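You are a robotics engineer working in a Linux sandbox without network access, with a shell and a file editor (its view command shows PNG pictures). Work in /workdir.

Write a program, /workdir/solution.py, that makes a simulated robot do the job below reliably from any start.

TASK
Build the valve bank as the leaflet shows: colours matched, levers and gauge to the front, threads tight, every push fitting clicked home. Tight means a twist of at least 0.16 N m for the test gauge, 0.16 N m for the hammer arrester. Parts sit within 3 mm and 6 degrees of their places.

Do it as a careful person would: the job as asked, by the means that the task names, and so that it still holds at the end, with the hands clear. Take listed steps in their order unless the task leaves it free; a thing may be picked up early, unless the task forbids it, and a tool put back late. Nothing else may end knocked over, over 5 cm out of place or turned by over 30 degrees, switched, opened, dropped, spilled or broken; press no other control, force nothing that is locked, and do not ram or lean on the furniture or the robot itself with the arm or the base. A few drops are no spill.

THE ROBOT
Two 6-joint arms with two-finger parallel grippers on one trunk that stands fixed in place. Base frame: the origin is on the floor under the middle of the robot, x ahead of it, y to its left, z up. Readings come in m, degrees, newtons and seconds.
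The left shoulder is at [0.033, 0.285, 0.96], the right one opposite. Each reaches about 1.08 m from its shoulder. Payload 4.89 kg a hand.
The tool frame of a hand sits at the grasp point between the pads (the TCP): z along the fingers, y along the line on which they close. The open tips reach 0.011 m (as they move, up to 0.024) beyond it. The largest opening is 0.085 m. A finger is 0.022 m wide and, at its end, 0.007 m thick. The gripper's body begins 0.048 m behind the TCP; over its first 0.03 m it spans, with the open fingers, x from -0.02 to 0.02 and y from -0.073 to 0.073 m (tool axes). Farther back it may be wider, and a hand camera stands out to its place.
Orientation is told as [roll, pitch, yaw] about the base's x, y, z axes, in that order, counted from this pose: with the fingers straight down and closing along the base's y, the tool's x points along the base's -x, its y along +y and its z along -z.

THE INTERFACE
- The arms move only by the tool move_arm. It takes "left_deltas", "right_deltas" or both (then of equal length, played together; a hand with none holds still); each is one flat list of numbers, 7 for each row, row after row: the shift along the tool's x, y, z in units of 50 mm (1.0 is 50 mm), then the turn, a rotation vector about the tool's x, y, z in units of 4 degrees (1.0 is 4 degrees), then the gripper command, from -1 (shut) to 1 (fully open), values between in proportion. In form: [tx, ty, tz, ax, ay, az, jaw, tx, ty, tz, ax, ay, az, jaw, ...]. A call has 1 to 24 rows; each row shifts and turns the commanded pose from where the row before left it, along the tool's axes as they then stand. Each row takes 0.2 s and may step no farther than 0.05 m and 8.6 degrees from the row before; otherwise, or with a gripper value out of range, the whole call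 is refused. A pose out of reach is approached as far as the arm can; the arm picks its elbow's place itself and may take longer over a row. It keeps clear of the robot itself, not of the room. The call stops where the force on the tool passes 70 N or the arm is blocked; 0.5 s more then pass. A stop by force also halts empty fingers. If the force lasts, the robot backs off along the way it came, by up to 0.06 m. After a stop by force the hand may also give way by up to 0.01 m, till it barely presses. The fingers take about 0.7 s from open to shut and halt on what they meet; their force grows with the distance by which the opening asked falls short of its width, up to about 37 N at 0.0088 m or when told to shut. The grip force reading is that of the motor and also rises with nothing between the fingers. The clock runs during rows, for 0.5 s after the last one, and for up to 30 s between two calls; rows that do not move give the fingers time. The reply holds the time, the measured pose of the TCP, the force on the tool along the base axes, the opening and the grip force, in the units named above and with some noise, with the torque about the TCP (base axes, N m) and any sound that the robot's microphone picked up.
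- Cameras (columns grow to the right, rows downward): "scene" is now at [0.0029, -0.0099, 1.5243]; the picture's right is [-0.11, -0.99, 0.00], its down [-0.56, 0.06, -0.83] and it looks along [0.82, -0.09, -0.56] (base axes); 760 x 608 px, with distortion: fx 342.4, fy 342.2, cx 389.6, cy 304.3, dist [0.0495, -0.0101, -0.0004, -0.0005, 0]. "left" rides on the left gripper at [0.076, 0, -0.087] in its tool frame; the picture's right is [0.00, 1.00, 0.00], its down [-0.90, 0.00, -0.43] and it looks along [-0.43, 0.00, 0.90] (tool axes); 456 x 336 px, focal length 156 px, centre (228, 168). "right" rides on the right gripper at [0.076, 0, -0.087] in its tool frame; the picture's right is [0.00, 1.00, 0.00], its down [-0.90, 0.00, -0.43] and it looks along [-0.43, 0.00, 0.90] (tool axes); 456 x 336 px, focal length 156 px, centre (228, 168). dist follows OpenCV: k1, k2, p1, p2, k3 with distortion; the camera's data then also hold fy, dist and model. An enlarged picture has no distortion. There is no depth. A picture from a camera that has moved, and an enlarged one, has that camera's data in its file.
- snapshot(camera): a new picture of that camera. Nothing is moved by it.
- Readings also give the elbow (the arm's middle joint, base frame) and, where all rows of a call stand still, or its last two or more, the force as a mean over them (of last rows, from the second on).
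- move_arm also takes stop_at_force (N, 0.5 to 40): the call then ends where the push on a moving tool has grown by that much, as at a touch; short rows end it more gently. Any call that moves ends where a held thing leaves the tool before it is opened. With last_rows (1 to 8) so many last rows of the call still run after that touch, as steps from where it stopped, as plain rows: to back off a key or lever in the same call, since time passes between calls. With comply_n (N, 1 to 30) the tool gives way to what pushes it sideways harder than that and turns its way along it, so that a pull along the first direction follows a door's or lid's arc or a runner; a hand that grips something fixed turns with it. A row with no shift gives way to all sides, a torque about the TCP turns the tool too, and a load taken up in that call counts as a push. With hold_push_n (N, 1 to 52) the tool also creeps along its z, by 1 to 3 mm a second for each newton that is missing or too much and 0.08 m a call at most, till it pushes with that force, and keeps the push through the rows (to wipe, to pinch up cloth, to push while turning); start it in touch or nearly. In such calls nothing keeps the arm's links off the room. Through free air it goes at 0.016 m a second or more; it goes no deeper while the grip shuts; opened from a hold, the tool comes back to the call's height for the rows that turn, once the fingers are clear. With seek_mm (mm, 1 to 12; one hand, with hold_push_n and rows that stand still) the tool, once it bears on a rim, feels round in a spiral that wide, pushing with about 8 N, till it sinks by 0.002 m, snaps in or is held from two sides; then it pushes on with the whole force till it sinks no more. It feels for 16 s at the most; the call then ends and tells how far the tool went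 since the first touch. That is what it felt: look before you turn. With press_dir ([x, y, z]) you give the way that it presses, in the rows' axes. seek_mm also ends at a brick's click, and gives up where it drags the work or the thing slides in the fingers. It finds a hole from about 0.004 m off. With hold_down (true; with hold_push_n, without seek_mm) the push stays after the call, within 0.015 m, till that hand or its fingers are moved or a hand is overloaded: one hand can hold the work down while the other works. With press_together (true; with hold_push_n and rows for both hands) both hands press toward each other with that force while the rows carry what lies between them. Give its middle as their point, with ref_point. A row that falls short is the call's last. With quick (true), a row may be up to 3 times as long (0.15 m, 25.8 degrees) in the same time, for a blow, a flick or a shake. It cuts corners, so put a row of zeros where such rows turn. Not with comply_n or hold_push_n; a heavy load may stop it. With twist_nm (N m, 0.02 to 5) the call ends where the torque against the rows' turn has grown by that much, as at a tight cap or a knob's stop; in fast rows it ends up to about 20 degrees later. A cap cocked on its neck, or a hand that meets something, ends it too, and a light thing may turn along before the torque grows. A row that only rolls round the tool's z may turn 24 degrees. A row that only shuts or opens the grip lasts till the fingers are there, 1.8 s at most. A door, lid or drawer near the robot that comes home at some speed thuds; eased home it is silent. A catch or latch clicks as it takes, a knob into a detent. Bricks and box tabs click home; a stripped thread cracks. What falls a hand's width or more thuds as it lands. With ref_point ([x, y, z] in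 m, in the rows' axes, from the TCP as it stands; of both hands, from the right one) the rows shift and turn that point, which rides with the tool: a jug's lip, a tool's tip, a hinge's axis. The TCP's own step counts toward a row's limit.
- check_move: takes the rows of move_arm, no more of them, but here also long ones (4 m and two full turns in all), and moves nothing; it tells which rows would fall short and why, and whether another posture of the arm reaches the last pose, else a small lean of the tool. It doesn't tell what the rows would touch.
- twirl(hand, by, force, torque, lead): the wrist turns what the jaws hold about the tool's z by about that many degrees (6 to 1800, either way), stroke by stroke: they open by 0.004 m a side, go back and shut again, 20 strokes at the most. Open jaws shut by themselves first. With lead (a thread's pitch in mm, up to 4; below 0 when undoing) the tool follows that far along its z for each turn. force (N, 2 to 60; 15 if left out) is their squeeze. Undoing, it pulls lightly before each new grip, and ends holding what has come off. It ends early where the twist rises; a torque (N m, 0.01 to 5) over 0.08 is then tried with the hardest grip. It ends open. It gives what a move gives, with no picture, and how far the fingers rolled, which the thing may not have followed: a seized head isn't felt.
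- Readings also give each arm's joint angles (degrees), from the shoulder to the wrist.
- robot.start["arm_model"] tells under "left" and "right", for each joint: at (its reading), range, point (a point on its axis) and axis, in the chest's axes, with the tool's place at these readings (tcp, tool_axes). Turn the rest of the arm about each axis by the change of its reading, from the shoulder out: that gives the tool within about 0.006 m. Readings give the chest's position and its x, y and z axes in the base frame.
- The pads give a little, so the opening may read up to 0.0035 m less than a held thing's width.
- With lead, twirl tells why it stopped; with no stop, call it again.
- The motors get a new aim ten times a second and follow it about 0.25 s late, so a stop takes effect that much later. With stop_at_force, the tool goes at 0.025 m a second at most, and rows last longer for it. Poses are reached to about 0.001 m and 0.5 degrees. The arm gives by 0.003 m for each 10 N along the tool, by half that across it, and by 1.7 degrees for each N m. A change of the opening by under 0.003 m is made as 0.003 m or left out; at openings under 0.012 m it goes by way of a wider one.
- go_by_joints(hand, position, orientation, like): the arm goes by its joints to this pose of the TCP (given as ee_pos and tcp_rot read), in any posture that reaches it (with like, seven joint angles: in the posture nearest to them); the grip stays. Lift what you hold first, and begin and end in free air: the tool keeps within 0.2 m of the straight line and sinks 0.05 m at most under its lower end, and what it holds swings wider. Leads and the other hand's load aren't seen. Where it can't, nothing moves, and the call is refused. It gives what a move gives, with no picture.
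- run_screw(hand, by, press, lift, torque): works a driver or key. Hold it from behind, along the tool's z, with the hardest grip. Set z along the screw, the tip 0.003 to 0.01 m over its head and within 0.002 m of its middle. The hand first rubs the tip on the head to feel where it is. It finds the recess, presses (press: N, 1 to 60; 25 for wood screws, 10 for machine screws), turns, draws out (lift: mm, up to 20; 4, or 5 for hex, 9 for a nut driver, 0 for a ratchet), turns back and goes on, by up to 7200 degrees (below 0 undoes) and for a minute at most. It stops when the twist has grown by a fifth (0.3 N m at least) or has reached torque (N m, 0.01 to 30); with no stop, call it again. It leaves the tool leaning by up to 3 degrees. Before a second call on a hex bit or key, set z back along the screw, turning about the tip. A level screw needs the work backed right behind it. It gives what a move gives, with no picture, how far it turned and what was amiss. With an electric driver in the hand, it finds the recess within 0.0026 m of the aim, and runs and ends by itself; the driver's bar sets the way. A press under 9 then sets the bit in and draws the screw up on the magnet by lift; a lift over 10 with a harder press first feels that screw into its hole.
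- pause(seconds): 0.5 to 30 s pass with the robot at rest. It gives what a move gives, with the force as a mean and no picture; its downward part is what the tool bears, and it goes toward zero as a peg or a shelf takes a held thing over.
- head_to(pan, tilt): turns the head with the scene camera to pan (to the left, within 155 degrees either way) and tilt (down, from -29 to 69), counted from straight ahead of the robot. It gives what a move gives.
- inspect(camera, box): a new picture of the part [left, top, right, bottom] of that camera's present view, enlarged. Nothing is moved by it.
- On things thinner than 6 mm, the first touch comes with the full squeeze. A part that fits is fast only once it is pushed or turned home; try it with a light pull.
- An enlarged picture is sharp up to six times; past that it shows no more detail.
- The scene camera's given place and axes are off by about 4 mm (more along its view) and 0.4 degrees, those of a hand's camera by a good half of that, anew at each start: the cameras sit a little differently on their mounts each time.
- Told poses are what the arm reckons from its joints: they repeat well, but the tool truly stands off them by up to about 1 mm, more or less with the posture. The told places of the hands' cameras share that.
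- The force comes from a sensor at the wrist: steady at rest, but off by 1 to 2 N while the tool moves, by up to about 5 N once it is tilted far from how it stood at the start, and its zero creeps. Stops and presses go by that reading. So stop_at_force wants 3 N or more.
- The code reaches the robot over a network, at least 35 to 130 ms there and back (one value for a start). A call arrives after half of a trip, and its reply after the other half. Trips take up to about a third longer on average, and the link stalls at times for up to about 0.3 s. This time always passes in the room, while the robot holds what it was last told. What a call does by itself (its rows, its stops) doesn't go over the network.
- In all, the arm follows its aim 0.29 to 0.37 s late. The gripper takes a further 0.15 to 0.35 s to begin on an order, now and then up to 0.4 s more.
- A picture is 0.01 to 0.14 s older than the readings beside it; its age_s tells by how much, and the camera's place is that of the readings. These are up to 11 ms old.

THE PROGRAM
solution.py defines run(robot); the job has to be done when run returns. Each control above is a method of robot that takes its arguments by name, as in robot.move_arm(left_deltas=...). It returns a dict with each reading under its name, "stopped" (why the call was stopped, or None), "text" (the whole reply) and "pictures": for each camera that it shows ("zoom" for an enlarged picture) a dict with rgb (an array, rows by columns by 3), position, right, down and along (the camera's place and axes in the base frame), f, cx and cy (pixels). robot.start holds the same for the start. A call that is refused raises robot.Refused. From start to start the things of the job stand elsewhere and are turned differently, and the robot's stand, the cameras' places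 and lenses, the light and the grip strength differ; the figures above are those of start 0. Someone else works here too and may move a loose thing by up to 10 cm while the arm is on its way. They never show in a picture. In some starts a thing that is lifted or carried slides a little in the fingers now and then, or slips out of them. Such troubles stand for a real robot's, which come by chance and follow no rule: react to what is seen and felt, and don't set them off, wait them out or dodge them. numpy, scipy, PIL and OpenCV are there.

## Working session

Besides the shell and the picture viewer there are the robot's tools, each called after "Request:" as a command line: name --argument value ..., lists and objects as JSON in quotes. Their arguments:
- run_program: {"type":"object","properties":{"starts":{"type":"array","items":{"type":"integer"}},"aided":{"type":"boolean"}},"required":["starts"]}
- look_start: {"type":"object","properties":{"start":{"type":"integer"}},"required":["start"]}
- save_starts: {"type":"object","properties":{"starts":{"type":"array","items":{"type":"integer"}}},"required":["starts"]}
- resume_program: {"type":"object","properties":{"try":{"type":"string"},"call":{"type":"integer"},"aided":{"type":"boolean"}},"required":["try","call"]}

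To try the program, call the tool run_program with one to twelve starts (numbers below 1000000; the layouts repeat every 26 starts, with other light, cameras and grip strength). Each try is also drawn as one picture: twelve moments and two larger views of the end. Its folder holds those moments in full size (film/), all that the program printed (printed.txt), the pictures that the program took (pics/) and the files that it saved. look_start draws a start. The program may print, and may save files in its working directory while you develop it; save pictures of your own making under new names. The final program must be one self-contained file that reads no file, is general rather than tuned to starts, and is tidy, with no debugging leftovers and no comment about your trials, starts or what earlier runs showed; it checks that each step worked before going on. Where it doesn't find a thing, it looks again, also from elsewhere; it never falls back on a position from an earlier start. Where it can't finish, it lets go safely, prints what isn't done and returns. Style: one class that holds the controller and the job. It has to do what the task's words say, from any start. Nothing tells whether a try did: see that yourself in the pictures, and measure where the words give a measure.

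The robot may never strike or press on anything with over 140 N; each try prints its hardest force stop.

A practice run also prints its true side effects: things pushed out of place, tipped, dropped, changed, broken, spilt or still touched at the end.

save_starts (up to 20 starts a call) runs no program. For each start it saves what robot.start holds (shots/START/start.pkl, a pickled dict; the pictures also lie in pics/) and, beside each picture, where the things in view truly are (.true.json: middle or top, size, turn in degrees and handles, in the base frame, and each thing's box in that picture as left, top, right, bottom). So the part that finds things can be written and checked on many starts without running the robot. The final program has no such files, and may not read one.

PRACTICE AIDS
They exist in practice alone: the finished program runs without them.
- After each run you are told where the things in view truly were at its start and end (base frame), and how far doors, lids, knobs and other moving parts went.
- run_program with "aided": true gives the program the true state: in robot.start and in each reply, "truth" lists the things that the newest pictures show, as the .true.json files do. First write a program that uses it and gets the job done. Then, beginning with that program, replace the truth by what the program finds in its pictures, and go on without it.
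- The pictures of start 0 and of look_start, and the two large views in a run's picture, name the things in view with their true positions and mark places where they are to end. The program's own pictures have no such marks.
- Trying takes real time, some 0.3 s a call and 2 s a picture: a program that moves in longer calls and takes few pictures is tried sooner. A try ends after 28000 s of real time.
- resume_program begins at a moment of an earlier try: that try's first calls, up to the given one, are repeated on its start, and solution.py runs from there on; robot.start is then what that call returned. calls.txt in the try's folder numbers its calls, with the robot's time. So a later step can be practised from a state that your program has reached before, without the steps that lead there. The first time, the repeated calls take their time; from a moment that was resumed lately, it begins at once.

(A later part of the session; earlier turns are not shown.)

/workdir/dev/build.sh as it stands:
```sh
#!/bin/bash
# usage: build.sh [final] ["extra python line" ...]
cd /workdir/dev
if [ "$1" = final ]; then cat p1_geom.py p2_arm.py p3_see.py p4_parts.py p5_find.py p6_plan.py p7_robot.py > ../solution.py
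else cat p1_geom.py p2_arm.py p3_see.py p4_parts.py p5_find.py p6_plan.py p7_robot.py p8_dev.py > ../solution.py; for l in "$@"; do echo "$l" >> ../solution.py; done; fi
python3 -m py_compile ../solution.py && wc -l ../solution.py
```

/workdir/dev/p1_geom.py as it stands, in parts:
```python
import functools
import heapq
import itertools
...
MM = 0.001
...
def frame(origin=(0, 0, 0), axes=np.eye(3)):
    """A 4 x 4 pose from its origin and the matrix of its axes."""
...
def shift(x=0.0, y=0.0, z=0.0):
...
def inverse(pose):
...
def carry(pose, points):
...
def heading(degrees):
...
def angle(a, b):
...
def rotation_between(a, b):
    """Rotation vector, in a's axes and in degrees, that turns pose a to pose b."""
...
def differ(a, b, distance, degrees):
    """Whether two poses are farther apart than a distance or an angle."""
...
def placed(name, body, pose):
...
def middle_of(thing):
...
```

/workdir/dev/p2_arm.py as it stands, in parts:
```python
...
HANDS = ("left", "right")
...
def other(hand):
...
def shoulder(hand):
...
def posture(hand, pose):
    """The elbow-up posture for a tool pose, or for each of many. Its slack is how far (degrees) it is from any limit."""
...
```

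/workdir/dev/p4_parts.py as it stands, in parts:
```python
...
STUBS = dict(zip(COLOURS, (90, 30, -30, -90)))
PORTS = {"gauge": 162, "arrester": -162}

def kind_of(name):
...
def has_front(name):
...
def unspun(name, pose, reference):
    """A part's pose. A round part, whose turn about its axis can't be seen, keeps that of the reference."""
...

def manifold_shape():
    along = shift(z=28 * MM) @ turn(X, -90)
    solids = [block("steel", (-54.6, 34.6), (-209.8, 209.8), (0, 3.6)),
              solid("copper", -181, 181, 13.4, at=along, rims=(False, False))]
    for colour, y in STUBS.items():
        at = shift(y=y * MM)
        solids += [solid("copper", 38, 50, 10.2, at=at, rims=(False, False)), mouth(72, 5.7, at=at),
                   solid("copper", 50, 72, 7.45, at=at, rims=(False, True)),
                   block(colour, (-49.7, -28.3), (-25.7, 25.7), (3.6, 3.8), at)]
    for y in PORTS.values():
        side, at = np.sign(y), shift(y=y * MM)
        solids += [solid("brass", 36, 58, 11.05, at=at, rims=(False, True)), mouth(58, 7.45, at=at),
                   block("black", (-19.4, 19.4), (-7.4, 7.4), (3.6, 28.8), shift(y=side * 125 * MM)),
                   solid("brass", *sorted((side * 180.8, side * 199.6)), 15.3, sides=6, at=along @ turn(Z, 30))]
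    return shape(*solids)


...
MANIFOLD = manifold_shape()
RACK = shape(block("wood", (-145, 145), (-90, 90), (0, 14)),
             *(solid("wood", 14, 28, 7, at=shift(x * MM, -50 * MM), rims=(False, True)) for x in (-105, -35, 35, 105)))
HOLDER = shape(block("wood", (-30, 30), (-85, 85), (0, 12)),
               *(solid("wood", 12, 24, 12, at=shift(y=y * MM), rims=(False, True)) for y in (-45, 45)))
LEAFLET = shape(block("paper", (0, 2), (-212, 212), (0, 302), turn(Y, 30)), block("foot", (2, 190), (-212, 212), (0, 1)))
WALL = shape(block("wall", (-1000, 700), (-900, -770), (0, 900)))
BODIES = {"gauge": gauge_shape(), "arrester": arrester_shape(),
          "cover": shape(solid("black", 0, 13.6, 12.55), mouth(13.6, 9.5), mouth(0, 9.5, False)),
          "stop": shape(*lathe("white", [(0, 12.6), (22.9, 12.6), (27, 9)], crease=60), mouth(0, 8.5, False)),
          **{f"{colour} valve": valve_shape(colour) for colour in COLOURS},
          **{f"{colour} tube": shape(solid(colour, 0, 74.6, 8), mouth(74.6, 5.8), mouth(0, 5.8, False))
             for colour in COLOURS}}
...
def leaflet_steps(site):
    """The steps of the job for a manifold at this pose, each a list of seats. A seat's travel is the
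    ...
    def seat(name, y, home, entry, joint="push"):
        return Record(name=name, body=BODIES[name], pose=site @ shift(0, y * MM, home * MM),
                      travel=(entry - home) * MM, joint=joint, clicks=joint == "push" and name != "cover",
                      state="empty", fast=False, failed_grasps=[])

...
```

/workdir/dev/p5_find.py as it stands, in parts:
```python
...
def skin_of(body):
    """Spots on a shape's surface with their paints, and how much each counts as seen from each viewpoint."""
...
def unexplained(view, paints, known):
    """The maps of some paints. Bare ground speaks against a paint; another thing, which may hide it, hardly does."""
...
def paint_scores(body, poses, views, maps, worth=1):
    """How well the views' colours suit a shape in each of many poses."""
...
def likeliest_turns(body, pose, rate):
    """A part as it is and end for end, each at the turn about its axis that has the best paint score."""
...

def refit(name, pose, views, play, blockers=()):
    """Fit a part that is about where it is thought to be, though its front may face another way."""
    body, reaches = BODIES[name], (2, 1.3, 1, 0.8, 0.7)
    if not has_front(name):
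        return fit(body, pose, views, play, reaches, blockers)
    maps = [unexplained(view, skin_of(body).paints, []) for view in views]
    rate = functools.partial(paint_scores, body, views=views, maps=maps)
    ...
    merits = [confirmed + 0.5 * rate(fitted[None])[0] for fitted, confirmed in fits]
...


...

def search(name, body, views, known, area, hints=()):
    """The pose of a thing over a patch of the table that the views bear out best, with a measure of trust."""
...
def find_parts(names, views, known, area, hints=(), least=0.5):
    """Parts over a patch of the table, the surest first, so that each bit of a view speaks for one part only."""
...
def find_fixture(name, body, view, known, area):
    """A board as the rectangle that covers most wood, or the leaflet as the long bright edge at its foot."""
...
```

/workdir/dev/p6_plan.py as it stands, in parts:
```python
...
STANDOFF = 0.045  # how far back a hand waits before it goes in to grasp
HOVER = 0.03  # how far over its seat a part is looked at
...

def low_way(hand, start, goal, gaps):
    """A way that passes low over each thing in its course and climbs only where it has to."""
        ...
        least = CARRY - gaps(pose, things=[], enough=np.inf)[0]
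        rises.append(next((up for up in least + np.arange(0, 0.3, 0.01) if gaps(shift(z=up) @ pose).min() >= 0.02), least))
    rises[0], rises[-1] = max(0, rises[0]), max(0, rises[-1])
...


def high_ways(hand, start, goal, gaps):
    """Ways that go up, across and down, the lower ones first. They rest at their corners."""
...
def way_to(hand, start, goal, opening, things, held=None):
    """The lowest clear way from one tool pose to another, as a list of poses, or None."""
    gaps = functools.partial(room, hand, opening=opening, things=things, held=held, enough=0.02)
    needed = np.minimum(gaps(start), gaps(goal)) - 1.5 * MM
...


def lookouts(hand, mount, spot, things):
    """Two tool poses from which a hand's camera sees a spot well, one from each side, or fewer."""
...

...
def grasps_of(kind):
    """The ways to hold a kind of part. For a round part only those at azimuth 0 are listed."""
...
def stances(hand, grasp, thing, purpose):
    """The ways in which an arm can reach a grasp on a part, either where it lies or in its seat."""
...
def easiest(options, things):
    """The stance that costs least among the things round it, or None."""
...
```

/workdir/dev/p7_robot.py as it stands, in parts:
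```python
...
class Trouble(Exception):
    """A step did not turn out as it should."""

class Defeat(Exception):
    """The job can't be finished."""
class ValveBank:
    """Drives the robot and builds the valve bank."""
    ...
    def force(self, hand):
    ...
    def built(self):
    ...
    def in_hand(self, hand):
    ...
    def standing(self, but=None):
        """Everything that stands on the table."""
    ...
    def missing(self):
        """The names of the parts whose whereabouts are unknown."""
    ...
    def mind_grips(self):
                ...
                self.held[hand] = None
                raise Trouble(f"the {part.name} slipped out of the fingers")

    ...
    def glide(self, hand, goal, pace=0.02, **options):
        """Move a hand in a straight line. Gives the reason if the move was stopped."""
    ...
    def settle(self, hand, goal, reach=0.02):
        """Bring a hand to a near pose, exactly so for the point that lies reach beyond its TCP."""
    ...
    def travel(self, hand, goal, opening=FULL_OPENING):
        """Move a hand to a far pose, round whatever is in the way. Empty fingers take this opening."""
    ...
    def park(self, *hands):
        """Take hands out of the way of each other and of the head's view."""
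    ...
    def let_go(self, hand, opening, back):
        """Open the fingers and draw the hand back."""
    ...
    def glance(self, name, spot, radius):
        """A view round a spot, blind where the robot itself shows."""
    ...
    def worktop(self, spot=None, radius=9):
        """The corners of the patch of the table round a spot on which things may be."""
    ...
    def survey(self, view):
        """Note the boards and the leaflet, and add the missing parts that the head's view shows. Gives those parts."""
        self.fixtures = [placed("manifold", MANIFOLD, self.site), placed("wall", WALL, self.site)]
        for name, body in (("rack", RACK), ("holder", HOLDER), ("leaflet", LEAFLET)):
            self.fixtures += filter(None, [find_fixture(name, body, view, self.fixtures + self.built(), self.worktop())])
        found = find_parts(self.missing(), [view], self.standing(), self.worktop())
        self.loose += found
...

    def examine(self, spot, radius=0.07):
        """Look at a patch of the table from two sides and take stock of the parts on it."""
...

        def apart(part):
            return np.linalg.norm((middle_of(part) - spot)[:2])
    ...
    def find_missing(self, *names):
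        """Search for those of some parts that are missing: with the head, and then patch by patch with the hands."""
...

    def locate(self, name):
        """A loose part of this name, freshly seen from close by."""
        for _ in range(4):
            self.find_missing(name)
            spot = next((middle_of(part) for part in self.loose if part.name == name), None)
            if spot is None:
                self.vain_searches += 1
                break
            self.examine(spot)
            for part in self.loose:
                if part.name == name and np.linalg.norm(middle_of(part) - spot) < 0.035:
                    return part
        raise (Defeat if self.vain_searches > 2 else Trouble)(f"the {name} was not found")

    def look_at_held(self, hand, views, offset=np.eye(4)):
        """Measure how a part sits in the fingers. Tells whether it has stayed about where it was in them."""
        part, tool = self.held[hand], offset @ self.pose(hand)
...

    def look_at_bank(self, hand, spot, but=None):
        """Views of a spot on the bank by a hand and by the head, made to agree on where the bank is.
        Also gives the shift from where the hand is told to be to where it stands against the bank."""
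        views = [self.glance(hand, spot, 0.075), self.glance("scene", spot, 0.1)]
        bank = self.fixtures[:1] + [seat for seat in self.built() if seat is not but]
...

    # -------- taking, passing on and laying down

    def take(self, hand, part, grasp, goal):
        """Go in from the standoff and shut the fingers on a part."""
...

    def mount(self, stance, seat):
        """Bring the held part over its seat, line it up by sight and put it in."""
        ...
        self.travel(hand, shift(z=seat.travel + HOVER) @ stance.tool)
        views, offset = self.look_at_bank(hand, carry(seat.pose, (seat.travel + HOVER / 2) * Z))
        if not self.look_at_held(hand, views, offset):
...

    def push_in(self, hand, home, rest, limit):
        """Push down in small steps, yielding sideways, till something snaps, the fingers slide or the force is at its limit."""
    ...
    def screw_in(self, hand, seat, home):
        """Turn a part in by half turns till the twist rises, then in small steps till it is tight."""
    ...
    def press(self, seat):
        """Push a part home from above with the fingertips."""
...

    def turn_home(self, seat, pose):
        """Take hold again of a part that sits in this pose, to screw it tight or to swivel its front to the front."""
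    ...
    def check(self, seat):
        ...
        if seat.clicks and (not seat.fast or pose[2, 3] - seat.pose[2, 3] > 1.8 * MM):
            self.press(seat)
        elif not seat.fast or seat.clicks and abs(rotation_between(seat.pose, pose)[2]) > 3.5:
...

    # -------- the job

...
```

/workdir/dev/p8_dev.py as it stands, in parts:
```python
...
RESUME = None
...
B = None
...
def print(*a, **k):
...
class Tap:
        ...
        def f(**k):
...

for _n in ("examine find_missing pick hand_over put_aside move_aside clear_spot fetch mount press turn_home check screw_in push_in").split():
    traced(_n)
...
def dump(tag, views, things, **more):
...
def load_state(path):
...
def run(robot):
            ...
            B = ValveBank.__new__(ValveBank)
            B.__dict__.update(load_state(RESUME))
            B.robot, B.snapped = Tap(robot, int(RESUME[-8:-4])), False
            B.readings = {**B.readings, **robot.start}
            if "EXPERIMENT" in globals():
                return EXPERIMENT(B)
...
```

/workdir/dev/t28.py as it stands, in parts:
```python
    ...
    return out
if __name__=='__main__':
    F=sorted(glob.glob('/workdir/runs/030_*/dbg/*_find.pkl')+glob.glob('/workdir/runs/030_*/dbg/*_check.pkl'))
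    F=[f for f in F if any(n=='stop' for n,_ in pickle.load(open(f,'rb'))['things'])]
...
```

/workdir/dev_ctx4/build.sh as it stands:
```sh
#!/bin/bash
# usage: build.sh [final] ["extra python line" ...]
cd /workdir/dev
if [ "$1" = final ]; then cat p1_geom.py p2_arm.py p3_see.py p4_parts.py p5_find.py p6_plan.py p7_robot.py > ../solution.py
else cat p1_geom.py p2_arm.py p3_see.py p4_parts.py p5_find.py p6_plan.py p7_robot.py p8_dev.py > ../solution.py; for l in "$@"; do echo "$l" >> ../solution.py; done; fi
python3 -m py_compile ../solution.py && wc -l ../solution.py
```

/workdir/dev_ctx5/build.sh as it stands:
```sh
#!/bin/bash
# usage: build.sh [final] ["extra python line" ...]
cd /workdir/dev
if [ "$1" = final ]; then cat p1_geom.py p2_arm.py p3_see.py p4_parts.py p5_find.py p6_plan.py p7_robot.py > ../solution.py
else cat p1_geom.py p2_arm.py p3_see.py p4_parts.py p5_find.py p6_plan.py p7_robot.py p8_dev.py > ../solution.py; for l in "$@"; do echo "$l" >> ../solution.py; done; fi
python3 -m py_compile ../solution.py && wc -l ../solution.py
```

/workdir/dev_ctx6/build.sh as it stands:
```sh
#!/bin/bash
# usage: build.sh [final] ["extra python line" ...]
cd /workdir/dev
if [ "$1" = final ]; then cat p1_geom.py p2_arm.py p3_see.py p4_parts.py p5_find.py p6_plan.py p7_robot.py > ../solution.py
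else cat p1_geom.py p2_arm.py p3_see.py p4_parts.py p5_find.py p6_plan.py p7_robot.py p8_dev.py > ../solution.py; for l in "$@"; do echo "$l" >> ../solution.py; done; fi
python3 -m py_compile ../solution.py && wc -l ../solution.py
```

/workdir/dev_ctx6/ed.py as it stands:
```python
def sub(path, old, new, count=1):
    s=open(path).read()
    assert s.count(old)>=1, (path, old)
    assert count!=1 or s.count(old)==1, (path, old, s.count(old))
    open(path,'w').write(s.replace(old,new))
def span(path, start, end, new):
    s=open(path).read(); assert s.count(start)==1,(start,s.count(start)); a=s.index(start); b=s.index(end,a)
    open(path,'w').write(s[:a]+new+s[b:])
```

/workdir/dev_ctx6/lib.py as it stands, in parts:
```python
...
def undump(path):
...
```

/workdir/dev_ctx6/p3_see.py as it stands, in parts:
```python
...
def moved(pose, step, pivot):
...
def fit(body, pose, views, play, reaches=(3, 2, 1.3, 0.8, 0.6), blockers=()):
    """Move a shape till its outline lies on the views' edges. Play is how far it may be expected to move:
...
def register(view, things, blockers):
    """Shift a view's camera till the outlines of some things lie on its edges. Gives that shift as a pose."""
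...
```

View /workdir/pics/m.png

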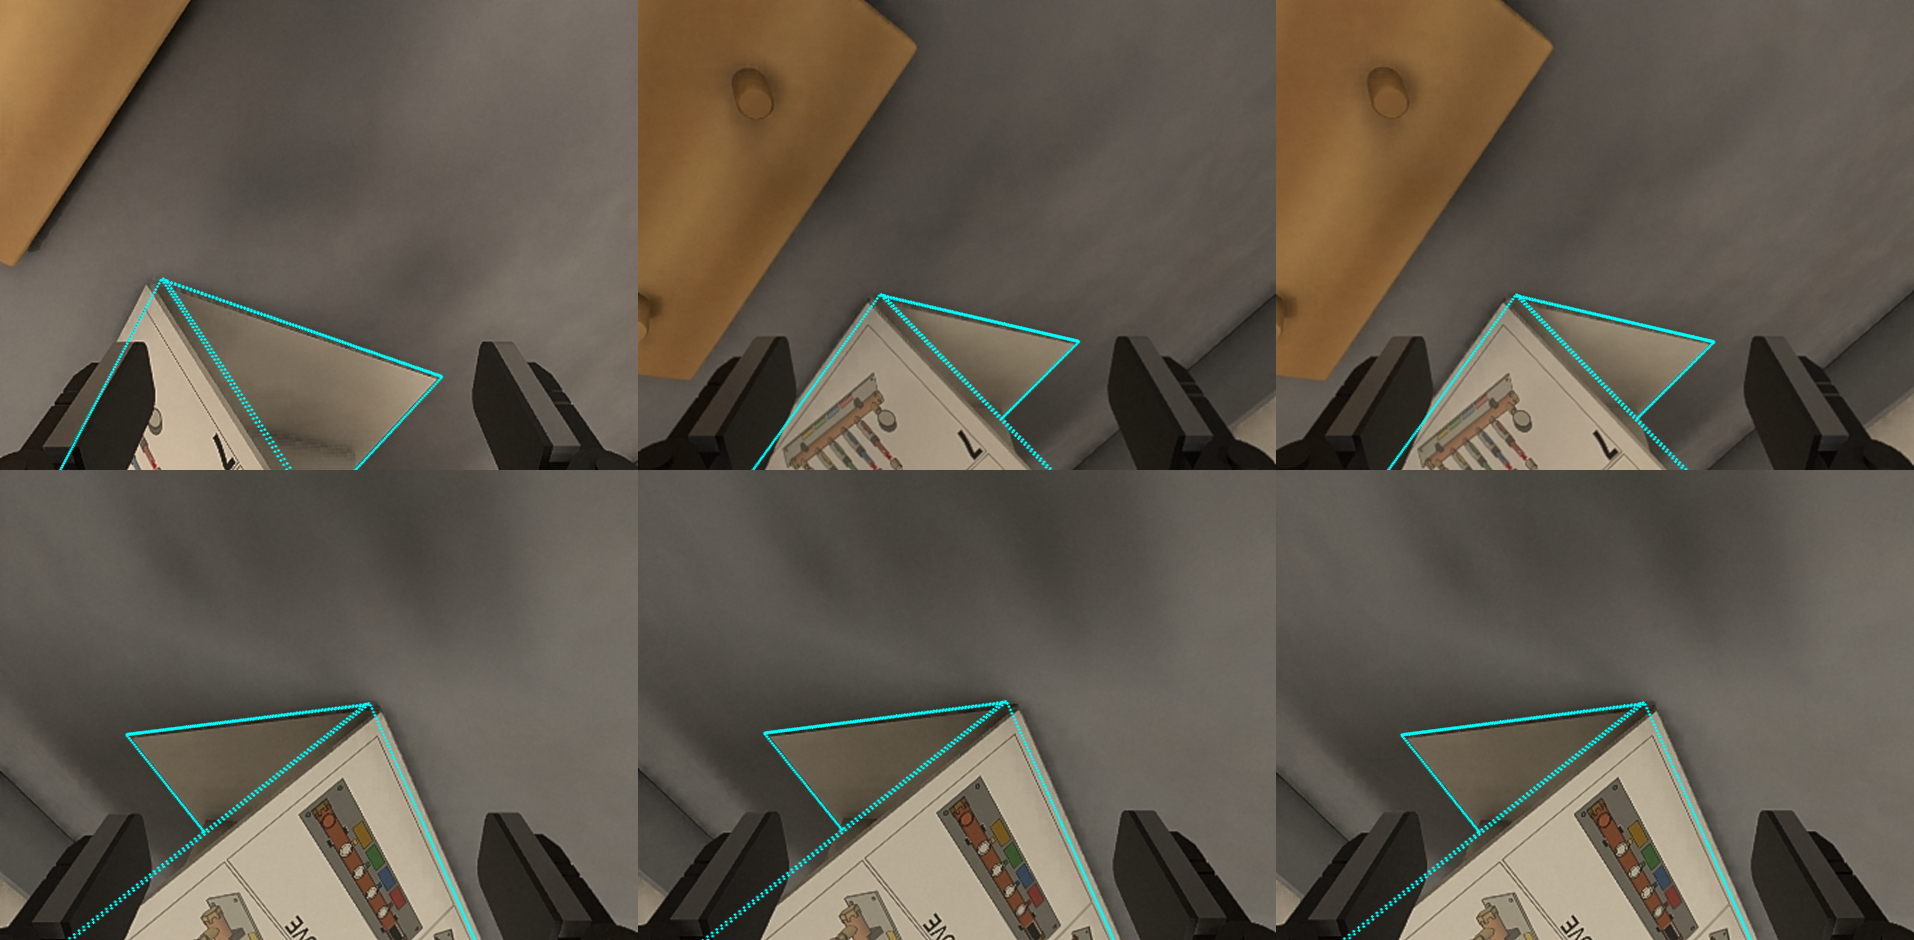

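```bash
cd /workdir/dev && sed -i 's/(27, 9)\], crease=60)/(27, 9)], crease=45)/' p4_parts.py && grep -n "crease=45" p4_parts.py && cat > t29.py <<'E'
from lib import *
import glob
from multiprocessing import Pool
def conf(seat,views,blockers):
    play, pivot = [1, 1, 2, 2, 2, 8], carry(seat.pose, (2 * seat.body.middle[2] - 0.07) * Z)
    guesses = [shift(z=rise) @ seat.pose for rise in np.arange(0, min(seat.travel, 0.02), 2.5 * MM)]
    guesses += [moved(seat.pose, [0, 0, 0, *np.radians(lean) * heading(way)], pivot) for lean in (2.5, 5) for way in range(0, 360, 45)]
    fits = [fit(seat.body, guess, views, play, blockers=blockers) for guess in guesses]
    best = np.argmax([confirmed + 0.03 * (i == 0) for i, (_, confirmed) in enumerate(fits)])
    pose, c = refit(seat.name, fits[best][0], views, play, blockers)
    maps=[unexplained(v,skin_of(seat.body).paints,[]) for v in views]
    pose=unspun(seat.name,pose,seat.pose); top=Z*2*seat.body.middle[2]
    return c, paint_scores(seat.body,pose[None],views,maps)[0], (carry(pose,top)-carry(seat.pose,top))*1000, angle(pose[:3,2],Z), rotation_between(seat.pose,pose)[2]
def one(f):
    d=undump(f); t=d.things[0]; site=[k for k in d.known if k.name=='manifold'][0].pose
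    S=sum(leaflet_steps(site),[]); me=min(S,key=lambda s:np.linalg.norm(s.pose-d.start))
    known=[k for k in d.known if not np.allclose(k.pose,d.start)]
    out=[(f[14:],kind_of(me.name),True,*conf(me,d.views,known))]
    i=[s is me for s in S].index(True)
    if 2<=i<14:
        nx=S[i+4]; out.append((f[14:],kind_of(nx.name),False,*conf(nx,d.views,d.known)))
    if i<5:
        nx=S[5] if i==1 else S[2] if i==0 else S[i+1]
        if not any(k.name==nx.name and np.linalg.norm(k.pose-nx.pose)<1e-3 for k in d.known): out.append((f[14:],'valve',False,*conf(nx,d.views,d.known)))
    return out
if __name__=='__main__':
    F=sorted(glob.glob('/workdir/runs/030_*/dbg/*_check.pkl'))
    with Pool(2) as p: R=sum(p.map(one,F,4),[])
    pickle.dump(R,open('/tmp/R29.pkl','wb')); np.set_printoptions(precision=2)
    for k in ('gauge','arrester','valve','tube','cover','stop'):
        for there in (True,False):
            S=[r for r in R if r[1]==k and r[2]==there]
            if S: print(k,there,len(S),'conf',np.percentile([r[3] for r in S],[0,5,50,95,100]),'paint',np.percentile([r[4] for r in S],[0,5,50,95,100]))
        S=[r for r in R if r[1]==k and r[2]]
        print('   top off',np.percentile([np.hypot(*r[5][:2]) for r in S],[50,80,90,95,100]),'z',np.percentile([r[5][2] for r in S],[0,50,100]),'lean',np.percentile([r[6] for r in S],[50,90,100]),'yaw',np.percentile([abs(r[7]) for r in S],[50,90,100]))
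    for r in R:
        if r[2] and np.hypot(*r[5][:2])>1.2: print(r[0][9:21],r[1],round(r[3],2),r[5],round(r[6],1))
E
time ./py t29.py
```

```text
74:          "stop": shape(*lathe("white", [(0, 12.6), (22.9, 12.6), (27, 9)], crease=45), mouth(0, 8.5, False)),
gauge True 12 conf [0.8  0.8  0.84 0.89 0.9 ] paint [0.21 0.24 0.31 0.34 0.35]
   top off [0.37 0.47 0.5  0.52 0.54] z [-0.59 -0.44 -0.32] lean [0.36 0.71 1.05] yaw [0.28 0.43 0.65]
arrester True 12 conf [0.76 0.76 0.81 0.83 0.83] paint [0.55 0.56 0.63 0.68 0.68]
   top off [0.31 0.49 0.81 0.86 0.89] z [-0.64 -0.41 -0.11] lean [0.27 0.46 0.57] yaw [0. 0. 0.]
valve True 48 conf [0.73 0.75 0.82 0.86 0.88] paint [0.54 0.57 0.63 0.77 0.81]
valve False 50 conf [0.03 0.08 0.14 0.18 0.23] paint [-0.15 -0.12  0.04  0.17  0.25]
   top off [0.37 0.59 0.7  0.83 1.05] z [-0.39  0.21  1.2 ] lean [0.32 0.73 1.38] yaw [0.18 0.43 0.57]
tube True 49 conf [0.67 0.73 0.84 0.89 0.91] paint [0.39 0.47 0.55 0.65 0.66]
tube False 48 conf [0.08 0.1  0.18 0.3  0.5 ] paint [-0.43 -0.41 -0.29 -0.19 -0.14]
   top off [0.36 0.81 1.48 3.07 6.03] z [-0.71  0.65  1.32] lean [0.45 1.04 4.49] yaw [0.   0.   0.04]
cover True 42 conf [0.78 0.79 0.84 0.88 0.89] paint [0.34 0.37 0.46 0.51 0.52]
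cover False 49 conf [0.22 0.23 0.27 0.34 0.35] paint [-0.35 -0.32 -0.25 -0.14 -0.09]
   top off [0.5  0.71 0.82 0.85 0.91] z [-0.04  0.37  0.93] lean [0.44 0.71 0.79] yaw [0. 0. 0.]
stop True 40 conf [0.6  0.68 0.78 0.86 0.87] paint [0.11 0.28 0.71 0.85 0.91]
stop False 42 conf [0.15 0.18 0.21 0.29 0.29] paint [-0.36 -0.28 -0.13  0.05  0.1 ]
   top off [0.47 0.67 0.94 1.37 2.72] z [-0.74 -0.11  0.74] lean [0.34 0.69 1.34] yaw [0. 0. 0.]
122/dbg/0423 tube 0.88 [-1.34  0.55  0.26] 1.0
123/dbg/0414 tube 0.7 [-5.68  0.98  0.11] 4.5
123/dbg/0420 tube 0.67 [-5.96  0.94  0.56] 3.1
123/dbg/0464 tube 0.76 [-3.37  0.29 -0.49] 4.3
123/dbg/0491 tube 0.82 [-2.37  1.06  0.76] 1.7
125/dbg/0706 stop 0.85 [-0.08 -2.67 -0.3 ] 1.3
125/dbg/0713 stop 0.79 [-0.1  -2.72 -0.37] 1.3
127/dbg/0473 tube 0.85 [-1.59 -0.4   0.62] 0.8
127/dbg/0702 stop 0.81 [1.21 0.47 0.03] 1.0
real	4m53.173s
user	9m31.057s
sys	0m1.926s
```

```bash
cd /workdir && cp -r dev dev_ctx7 && cd dev && cat > /tmp/e.py <<'E'
from ed import *
# ---- finding
span('p5_find.py','def refit(','def search(','''def painted(body, views):
    """The function that gives the paint scores of many poses of a shape in some views."""
    maps = [unexplained(view, skin_of(body).paints, []) for view in views]
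    return functools.partial(paint_scores, body, views=views, maps=maps)


def refit(name, pose, views, play, blockers=()):
    """Fit a part that is about where it is thought to be, though its front may face another way."""
    body, reaches = BODIES[name], (2, 1.3, 1, 0.8, 0.7)
    if not has_front(name):
        return fit(body, pose, views, play, reaches, blockers)
    rate = painted(body, views)
    fits = [fit(body, start, views, play, reaches, blockers) for start in [pose] + likeliest_turns(body, pose, rate)]
    merits = [confirmed + 0.5 * rate(fitted[None])[0] for fitted, confirmed in fits]
    return fits[np.argmax(np.add(merits, (0.03, 0, -0.06)))]


def seated_pose(seat, views, blockers):
    """How the part on a seat truly sits, be it proud or leaning, or None if the views don't show it there."""
    play, pivot = [1, 1, 2, 2, 2, 8], carry(seat.pose, (2 * seat.body.middle[2] - 0.07) * Z)
    guesses = [shift(z=rise) @ seat.pose for rise in np.arange(0, min(seat.travel + MM, 0.02), 2.5 * MM)]
    guesses += [moved(seat.pose, [0, 0, 0, *np.radians(lean) * heading(way)], pivot) for lean in (2.5, 5) for way in range(0, 360, 45)]
    fits = [fit(seat.body, guess, views, play, blockers=blockers) for guess in guesses]
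    best = np.argmax([confirmed + 0.03 * (i == 0) for i, (_, confirmed) in enumerate(fits)])
    pose, confirmed = refit(seat.name, fits[best][0], views, play, blockers)
    return unspun(seat.name, pose, seat.pose) if confirmed + 0.5 * painted(seat.body, views)(pose[None])[0] > 0.55 else None


def is_proud(seat, pose):
    return pose[2, 3] - seat.pose[2, 3] > 1.8 * MM


def is_askew(seat, pose):
    """Whether the top of a part stands to one side of its place, or its front is turned away."""
    top = 2 * seat.body.middle[2] * Z
    return np.hypot(*(carry(pose, top) - carry(seat.pose, top))[:2]) > 1.5 * MM or abs(rotation_between(seat.pose, pose)[2]) > 3.5


''')
sub('p4_parts.py','state="empty", fast=False, failed_grasps=[])','state="empty", fast=False, corrections=0, failed_grasps=[])')
# ---- ways
sub('p6_plan.py','def low_way(hand, start, goal, gaps):','def low_way(hand, start, goal, gaps, margin):')
sub('p6_plan.py','.min() >= 0.02), least))','.min() >= margin), least))')
span('p6_plan.py','    gaps = functools.partial(room, hand, opening=opening','def lookouts','''    for margin in (0.02, 0.012):
        gaps = functools.partial(room, hand, opening=opening, things=things, held=held, enough=margin)
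        needed = np.minimum(gaps(start), gaps(goal)) - 1.5 * MM
        for path in itertools.chain([low_way(hand, start, goal, gaps, margin)] if held else [], high_ways(hand, start, goal, gaps)):
            if posture(hand, np.array(path)).slack.min() > min(2, posture(hand, start).slack - 2):
                halves = [frame((a[:3, 3] + b[:3, 3]) / 2, b[:3, :3]) for a, b in zip([start] + path, path)]
                if all((gaps(pose) >= needed).all() for pose in path + halves):
                    return path
    return None


''')
# ---- robot
span('p7_robot.py','        self.fixtures = [placed("manifold"','        found = find_parts(self.missing(), [view]','''        before = {thing.name: thing for thing in self.fixtures}
        self.fixtures = [placed("manifold", MANIFOLD, self.site), placed("wall", WALL, self.site)]
        for name, body in (("rack", RACK), ("holder", HOLDER), ("leaflet", LEAFLET)):
            seen = find_fixture(name, body, view, self.fixtures + self.built(), self.worktop())
            self.fixtures += filter(None, [seen or before.get(name)])
''')
span('p7_robot.py','    def examine(','        def apart(part)','''    def look_round(self, spot, radius):
        """Two views of a spot from either side, by the nearest hand that gets there, or None."""
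        for hand in sorted(HANDS, key=lambda h: np.linalg.norm(shoulder(h) - spot)):
            poses, views = lookouts(hand, self.cameras[hand].place, spot, self.standing()), []
            if len(poses) == 2:
                with contextlib.suppress(Trouble):
                    self.park(other(hand))
                    for pose in poses[::1 if posture(hand, self.pose(hand)).roll < 0 else -1]:
                        self.travel(hand, pose)
                        views.append(self.glance(hand, spot, radius))
                    return views
        return None

    def examine(self, spot, radius=0.07):
        """Look closely at a patch of the table and take stock of the parts on it."""
        views = self.look_round(spot, radius + 0.025)
        if views is None:
            return

''')
sub('p1_geom.py','import functools\n','import contextlib\nimport functools\n')
span('p7_robot.py','    def locate(','    def look_at_held','''    def locate(self, name):
        """A loose part of this name, freshly seen from close by. Parts of the same name take turns."""
        for _ in range(4):
            self.find_missing(name)
            known = next((part for part in self.loose if part.name == name), None)
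            if known is None:
                self.vain_searches += 1
                break
            self.loose.sort(key=lambda part: part is known)
            self.examine(middle_of(known))
            for part in self.loose:
                if part.name == name and np.linalg.norm(middle_of(part) - middle_of(known)) < 0.035:
                    return part
        raise (Defeat if self.vain_searches > 2 else Trouble)(f"the {name} was not found")

''')
sub('p7_robot.py','self.glance(hand, spot, 0.075), self.glance("scene"','self.glance(hand, spot, 0.08), self.glance("scene"')
sub('p7_robot.py','carry(seat.pose, (seat.travel + HOVER / 2) * Z))','carry(seat.pose, (seat.travel + HOVER + 0.01) * Z))')
span('p7_robot.py','    def turn_home(','    # -------- the job','''    def set_right(self, seat, pose):
        """Take hold again of a part that sits in this pose, to screw it tight or to bring it upright and its front to the front."""
        seen, purpose = Record(**{**vars(seat), "pose": pose}), "screw" if seat.joint == "screw" else "pick"
        options = [s for hand in HANDS for grasp in grasps_of(kind_of(seat.name)) for s in stances(hand, grasp, seen, purpose)]
        for stance in options:
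            stance.cost += stance.grasp.cost
        stance = easiest(options, self.standing(seat))
        seat.corrections += 1
        if stance is None:
            raise Trouble(f"no hand can take hold of the {seat.name}")
        hand = stance.hand
        self.park(other(hand))
        self.travel(hand, stance.tool @ shift(z=-STANDOFF), stance.opening)
        told = inverse(self.look_at_bank(hand, middle_of(seat), seat)[1])
        self.take(hand, seat, stance.grasp, told @ stance.tool)
        try:
            if seat.joint == "screw":
                self.screw_in(hand, seat, told @ stance.tool)
            else:
                self.glide(hand, told @ shift(z=pose[2, 3] - seat.pose[2, 3]) @ seat.pose @ inverse(pose) @ stance.tool)
        finally:
            self.let_go(hand, stance.opening, -STANDOFF * self.pose(hand)[:3, 2])

    def check(self, seat):
        """See whether a part sits home in its seat, from more sides if in doubt, and set it right if it doesn't."""
        hand = min(HANDS, key=lambda h: np.linalg.norm(self.pose(h)[:3, 3] - seat.pose[:3, 3]))
        views = self.look_at_bank(hand, middle_of(seat), seat)[0]
        pose = seated_pose(seat, views, self.standing(seat))
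        if pose is None or is_proud(seat, pose) or is_askew(seat, pose):
            for view in self.look_round(middle_of(seat), 0.08) or ():
                self.line_up(view, [seat])
                views.append(view)
            pose = seated_pose(seat, views, self.standing(seat))
        if pose is None:
            seat.state, self.last_seen[seat.name] = "empty", middle_of(seat)
            raise Trouble(f"the {seat.name} is not on its seat")
        if seat.clicks and (not seat.fast or is_proud(seat, pose)):
            self.press(seat, pose)
        elif not seat.fast or seat.clicks and is_askew(seat, pose) and seat.corrections < 3:
            self.set_right(seat, pose)
        elif differ(seat.pose, pose, 2.8 * MM, 5.5):
            raise Trouble(f"the {seat.name} sits askew")
        else:
            seat.state = "done"

''')
span('p7_robot.py','    def look_at_bank(','    # -------- taking','''    def line_up(self, view, unsure):
        """Make a view agree with the bank on where it is, leaving out some unsure parts. Gives the shift that this took."""
        return register(view, self.fixtures[:1] + [seat for seat in self.built() if all(seat is not part for part in unsure)], unsure)

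    def look_at_bank(self, hand, spot, but=None):
        """Views of a spot on the bank by a hand and by the head, both lined up with the bank.
        Also gives the shift from where the hand is told to be to where it stands against the bank."""
        views = [self.glance(hand, spot, 0.08), self.glance("scene", spot, 0.1)]
        shifts = [self.line_up(view, self.in_hand(hand) + [but] * bool(but)) for view in views]
        return views, shifts[0]

''')
sub('p8_dev.py','press turn_home check','press set_right check')
E
./py /tmp/e.py && sed -n '/def press/,/def set_right/p' p7_robot.py
```

```text
    def press(self, seat):
        """Push a part home from above with the fingertips."""
        top, opening = seat.body.corners[:, 2].max(), 0.012 if kind_of(seat.name) == "valve" else 0
        grasps = [Record(pose=grasp_at(top, azimuth, tilt, tip_reach(opening)), width=opening)
                  for azimuth in range(0, 360, 30) for tilt in spread(0, 8, 16)]
        options = [s for hand in HANDS for grasp in grasps for s in stances(hand, grasp, seat, "push")]
        for stance in options:
            stance.cost += angle(stance.tool[:3, 2], -Z) / 4
        stance = easiest(options, self.standing(seat))
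        if stance is None:
            raise Trouble(f"no hand can press on the {seat.name}")
        hand = stance.hand
        self.park(other(hand))
        self.travel(hand, shift(z=seat.travel + 0.01) @ stance.tool, opening)
        self.settle(hand, shift(z=seat.travel) @ stance.tool)
        rest, self.snapped = self.force(hand), False
        self.glide(hand, shift(z=-4 * MM) @ stance.tool, 0.004, stop_at_force=4)
        self.push_in(hand, stance.tool, rest, 55)
        seat.fast = True
        self.let_go(hand, opening, STANDOFF * Z)
        self.set_fingers(hand, FULL_OPENING)

    def set_right(self, seat, pose):
```

```bash
cd /workdir/dev && cat > /tmp/e.py <<'E'
from ed import *
sub('p7_robot.py','self.press(seat, pose)','self.press(seat)')
span('p7_robot.py','    def mount(','    def push_in','''    def offer(self, stance, seat):
        """Bring the held part over its seat and line it up by sight. Gives the tool's pose with the
        part home, or None if the part has slid so far in the fingers that this stance won't do."""
        hand, part = stance.hand, self.held[stance.hand]
        part.grasp.pose = stance.twin @ part.grasp.pose
        self.park(other(hand))
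        self.travel(hand, shift(z=seat.travel + HOVER) @ stance.tool)
        views, offset = self.look_at_bank(hand, carry(seat.pose, (seat.travel + HOVER + 0.01) * Z))
        if not self.look_at_held(hand, views, offset):
            return None
        home = inverse(offset) @ seat.pose @ part.grasp.pose
        self.settle(hand, shift(z=seat.travel + 2.5 * MM) @ home, -part.grasp.pose[2, 3] / home[2, 2])
        return home

    def mount(self, stance, seat):
        """Put the held part into its seat."""
        hand, seat.fast = stance.hand, False
        try:
            home = self.offer(stance, seat)
            if home is None:
                return
            rest, self.snapped = self.force(hand), False
            self.glide(hand, shift(z=-2 * MM) @ home, 0.004, stop_at_force=4)
        except Slip as slip:
            if np.hypot(*(slip.spot - seat.pose[:3, 3])[:2]) < 0.02:  # it may have dropped into its seat
                seat.state = "set"
            raise
        if self.pose(hand)[2, 3] - home[2, 3] > seat.travel - 3 * MM:
            self.glide(hand, shift(z=seat.travel + HOVER) @ home)
            raise Trouble(f"the {seat.name} landed on the rim of its seat")
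        seat.state = "set"
        try:
            if seat.joint == "screw":
                self.screw_in(hand, seat, home)
            else:
                self.push_in(hand, home, rest, 45 if seat.clicks else 8)
                seat.fast = self.snapped or not seat.clicks
        finally:
            self.let_go(hand, stance.opening, (seat.travel + HOVER) * Z)

''')
sub('p7_robot.py','''class Defeat(Exception):''','''class Slip(Trouble):
    """A part has slipped out of the fingers."""


class Defeat(Exception):''')
sub('p7_robot.py','raise Trouble(f"the {part.name} slipped out of the fingers")','raise Slip(f"the {part.name} slipped out of the fingers")')
sub('p7_robot.py','''        except Slip as slip:
            if np.hypot(*(slip.spot - seat.pose[:3, 3])[:2]) < 0.02:''','''        except Slip:
            if np.hypot(*(self.last_seen[seat.name] - seat.pose[:3, 3])[:2]) < 0.02:''')
sub('p8_dev.py','''            B.__dict__.update(load_state(RESUME))
''','''            B.__dict__.update(load_state(RESUME))
            for s in sum(B.steps, []):
                s.__dict__.setdefault("corrections", 0)
''')
E
./py /tmp/e.py && ./build.sh 'RESUME="/workdir/runs/030_start128/st/0494.pkl"' && grep -n "check\|TROUBLE" ../runs/030_start125/log.txt | tail -22 | cut -c1-130; ls ../runs/030_start125/st | tail -12 | tr '\n' ' '
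```

```text
2178 ../solution.py
496:[ 505  919.4]    TROUBLE the blue tube slipped out of the fingers
527:[ 540  975.8]  check blue tube@[820, 20, 869]t0
531:[ 542  975.8]    check 2 0.84 d[ 0.51 -0.03  1.06] r[-0.12 -0.48  0.  ]
554:[ 565 1027.7]  check cover@[820, 80, 857]t0
557:[ 567 1027.7]    check 2 0.79 d[0.15 0.15 0.58] r[0.08 0.36 0.  ]
581:[ 589 1074.1]  check cover@[820, 20, 857]t0
584:[ 591 1074.1]    check 2 0.81 d[0.64 0.11 0.69] r[-0.22  0.22 -0.  ]
607:[ 613 1119.0]  check cover@[820, -40, 857]t0
610:[ 615 1119.0]    check 2 0.85 d[ 0.29 -0.3   0.69] r[-0.09 -0.16  0.  ]
628:[ 631 1151.0]    TROUBLE the cover landed on the rim of its seat
641:[ 641 1165.7]  check cover@[820, -100, 857]t0
644:[ 643 1165.7]    check 2 0.82 d[0.3  0.19 0.43] r[-0.43  0.44 -0.  ]
673:[ 669 1210.2]  check stop@[820, 80, 903]t0
676:[ 671 1210.2]    check 2 0.84 d[-0.68 -0.34 -0.26] r[-0.55  0.82 -0.  ]
712:[ 704 1264.9]  check stop@[820, 20, 903]t0
715:[ 706 1264.9]    check 2 0.97 d[-0.03 -2.05 -0.33] r[ 1.36 -0.17 -0.  ]
720:[ 713 1279.0]    check 4 0.95 d[-0.14 -2.15 -0.36] r[1.05 0.14 0.  ]
738:[ 729 1311.6]    TROUBLE the stop landed on the rim of its seat
756:[ 743 1328.3]  check stop@[820, -40, 903]t0
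759:[ 745 1328.3]    check 2 0.87 d[-0.51  0.16  0.19] r[-0.11  0.42 -0.  ]
785:[ 768 1371.2]  check stop@[820, -100, 903]t0
788:[ 770 1371.2]    check 2 0.92 d[-0.03  0.   -0.49] r[-0.16  0.83 -0.  ]
0669.pkl 0671.pkl 0682.pkl 0686.pkl 0704.pkl 0713.pkl 0723.pkl 0729.pkl 0743.pkl 0745.pkl 0755.pkl 0768.pkl 
```

Request:
resume_program --try "030_start128" --call 494

```text
start 128: the program ran to its end; ended at 1113 s after 156 calls; force stops 0; side effects: none; picture: runs/032_start128/film.png
truly, at the start (base frame, m): collet cover middle [0.673, -0.372, 0.747], turned 179.0 degrees; collet cover middle [0.782, -0.377, 0.747], turned -96.0 degrees; collet cover middle [0.955, -0.019, 0.747], turned 100.0 degrees; collet cover middle [0.888, -0.069, 0.747], turned 3.0 degrees; red handled valve middle [0.848, 0.299, 0.782], turned -101.0 degrees; red line tube middle [0.803, 0.409, 0.791], turned -101.0 degrees; end stop middle [0.766, -0.472, 0.753], turned 134.0 degrees; blue handled valve middle [0.657, 0.322, 0.759], turned -154.0 degrees; blue line tube middle [0.941, 0.383, 0.791], turned -101.0 degrees; end stop middle [0.719, -0.126, 0.753], turned -75.0 degrees; green handled valve middle [0.917, 0.286, 0.782], turned -101.0 degrees; green line tube middle [0.734, 0.422, 0.791], turned -101.0 degrees; end stop middle [0.703, -0.299, 0.753], turned 145.0 degrees; yellow handled valve middle [0.779, 0.312, 0.782], turned -101.0 degrees; yellow line tube middle [0.872, 0.396, 0.791], turned -101.0 degrees; end stop middle [1.021, -0.223, 0.753], turned 76.0 degrees
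truly, at the end (base frame, m): collet cover middle [0.82, 0.081, 0.857], turned -133.0 degrees; collet cover middle [0.82, -0.101, 0.857], turned -63.0 degrees; collet cover middle [0.82, 0.02, 0.857], turned 156.0 degrees; collet cover middle [0.82, -0.04, 0.857], turned -117.0 degrees; red handled valve middle [0.815, 0.08, 0.822], turned -90.0 degrees; red line tube middle [0.82, 0.08, 0.87], turned -121.0 degrees; end stop middle [0.82, -0.04, 0.903], turned 160.0 degrees; blue handled valve middle [0.815, 0.02, 0.822], turned -90.0 degrees; blue line tube middle [0.82, 0.02, 0.87], turned -127.0 degrees; end stop middle [0.82, 0.02, 0.903], turned -62.0 degrees; green handled valve middle [0.815, -0.04, 0.822], turned -89.0 degrees; green line tube middle [0.82, -0.04, 0.87], turned -137.0 degrees; end stop middle [0.82, 0.08, 0.903], turned 175.0 degrees; yellow handled valve middle [0.815, -0.1, 0.822], turned -90.0 degrees; yellow line tube middle [0.82, -0.1, 0.87], turned -134.0 degrees; end stop middle [0.82, -0.1, 0.903], turned 87.0 degrees
calls 650 clock 1113.2 real 381
```

```bash
cd /workdir/dev && cat > x4.txt <<'E'
_pi = ValveBank.push_in
def _weak(self, hand, home, rest, limit):
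    return _pi(self, hand, home, rest, 5 if limit == 45 else limit)
ValveBank.push_in = _weak
E
./build.sh 'RESUME="/workdir/runs/030_start125/st/0704.pkl"' "$(cat x4.txt)"
```

```text
2182 ../solution.py
```

Request:
resume_program --try "030_start125" --call 704

```text
start 125: the program ran to its end; ended at 1432 s after 101 calls; force stops 0; side effects: none; picture: runs/033_start125/film.png
truly, at the start (base frame, m): collet cover middle [0.936, -0.369, 0.747], turned -33.0 degrees; collet cover middle [0.857, -0.507, 0.747], turned -42.0 degrees; collet cover middle [0.648, -0.337, 0.747], turned 156.0 degrees; collet cover middle [0.921, -0.218, 0.747], turned -30.0 degrees; red handled valve middle [0.84, 0.313, 0.782], turned -99.0 degrees; red line tube middle [0.791, 0.422, 0.791], turned -99.0 degrees; end stop middle [0.746, -0.369, 0.753], turned -64.0 degrees; blue handled valve middle [0.644, 0.368, 0.752], turned 145.0 degrees; blue line tube middle [0.93, 0.401, 0.791], turned -99.0 degrees; end stop middle [0.711, -0.123, 0.753], turned -6.0 degrees; green handled valve middle [0.909, 0.303, 0.782], turned -99.0 degrees; green line tube middle [0.722, 0.432, 0.791], turned -99.0 degrees; end stop middle [1.001, -0.363, 0.753], turned 138.0 degrees; yellow handled valve middle [0.771, 0.324, 0.782], turned -99.0 degrees; yellow line tube middle [0.86, 0.411, 0.791], turned -99.0 degrees; end stop middle [0.702, -0.261, 0.753], turned 74.0 degrees
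truly, at the end (base frame, m): collet cover middle [0.821, 0.02, 0.857], turned 13.0 degrees; collet cover middle [0.821, 0.08, 0.857], turned 12.0 degrees; collet cover middle [0.821, -0.04, 0.857], turned -162.0 degrees; collet cover middle [0.821, -0.1, 0.857], turned 1.0 degrees; red handled valve middle [0.815, 0.08, 0.822], turned -90.0 degrees; red line tube middle [0.82, 0.08, 0.87], turned -120.0 degrees; end stop middle [0.82, 0.08, 0.903], turned -30.0 degrees; blue handled valve middle [0.815, 0.02, 0.822], turned -90.0 degrees; blue line tube middle [0.82, 0.02, 0.87], turned -125.0 degrees; end stop middle [0.82, -0.04, 0.903], turned -8.0 degrees; green handled valve middle [0.815, -0.04, 0.822], turned -90.0 degrees; green line tube middle [0.82, -0.04, 0.87], turned -134.0 degrees; end stop middle [0.82, -0.1, 0.903], turned 161.0 degrees; yellow handled valve middle [0.815, -0.1, 0.822], turned -90.0 degrees; yellow line tube middle [0.82, -0.1, 0.87], turned -138.0 degrees; end stop middle [0.82, 0.02, 0.903], turned -13.0 degrees
Trying again, as the stop landed on the rim of its seat.
calls 805 clock 1432.0 real 221
```

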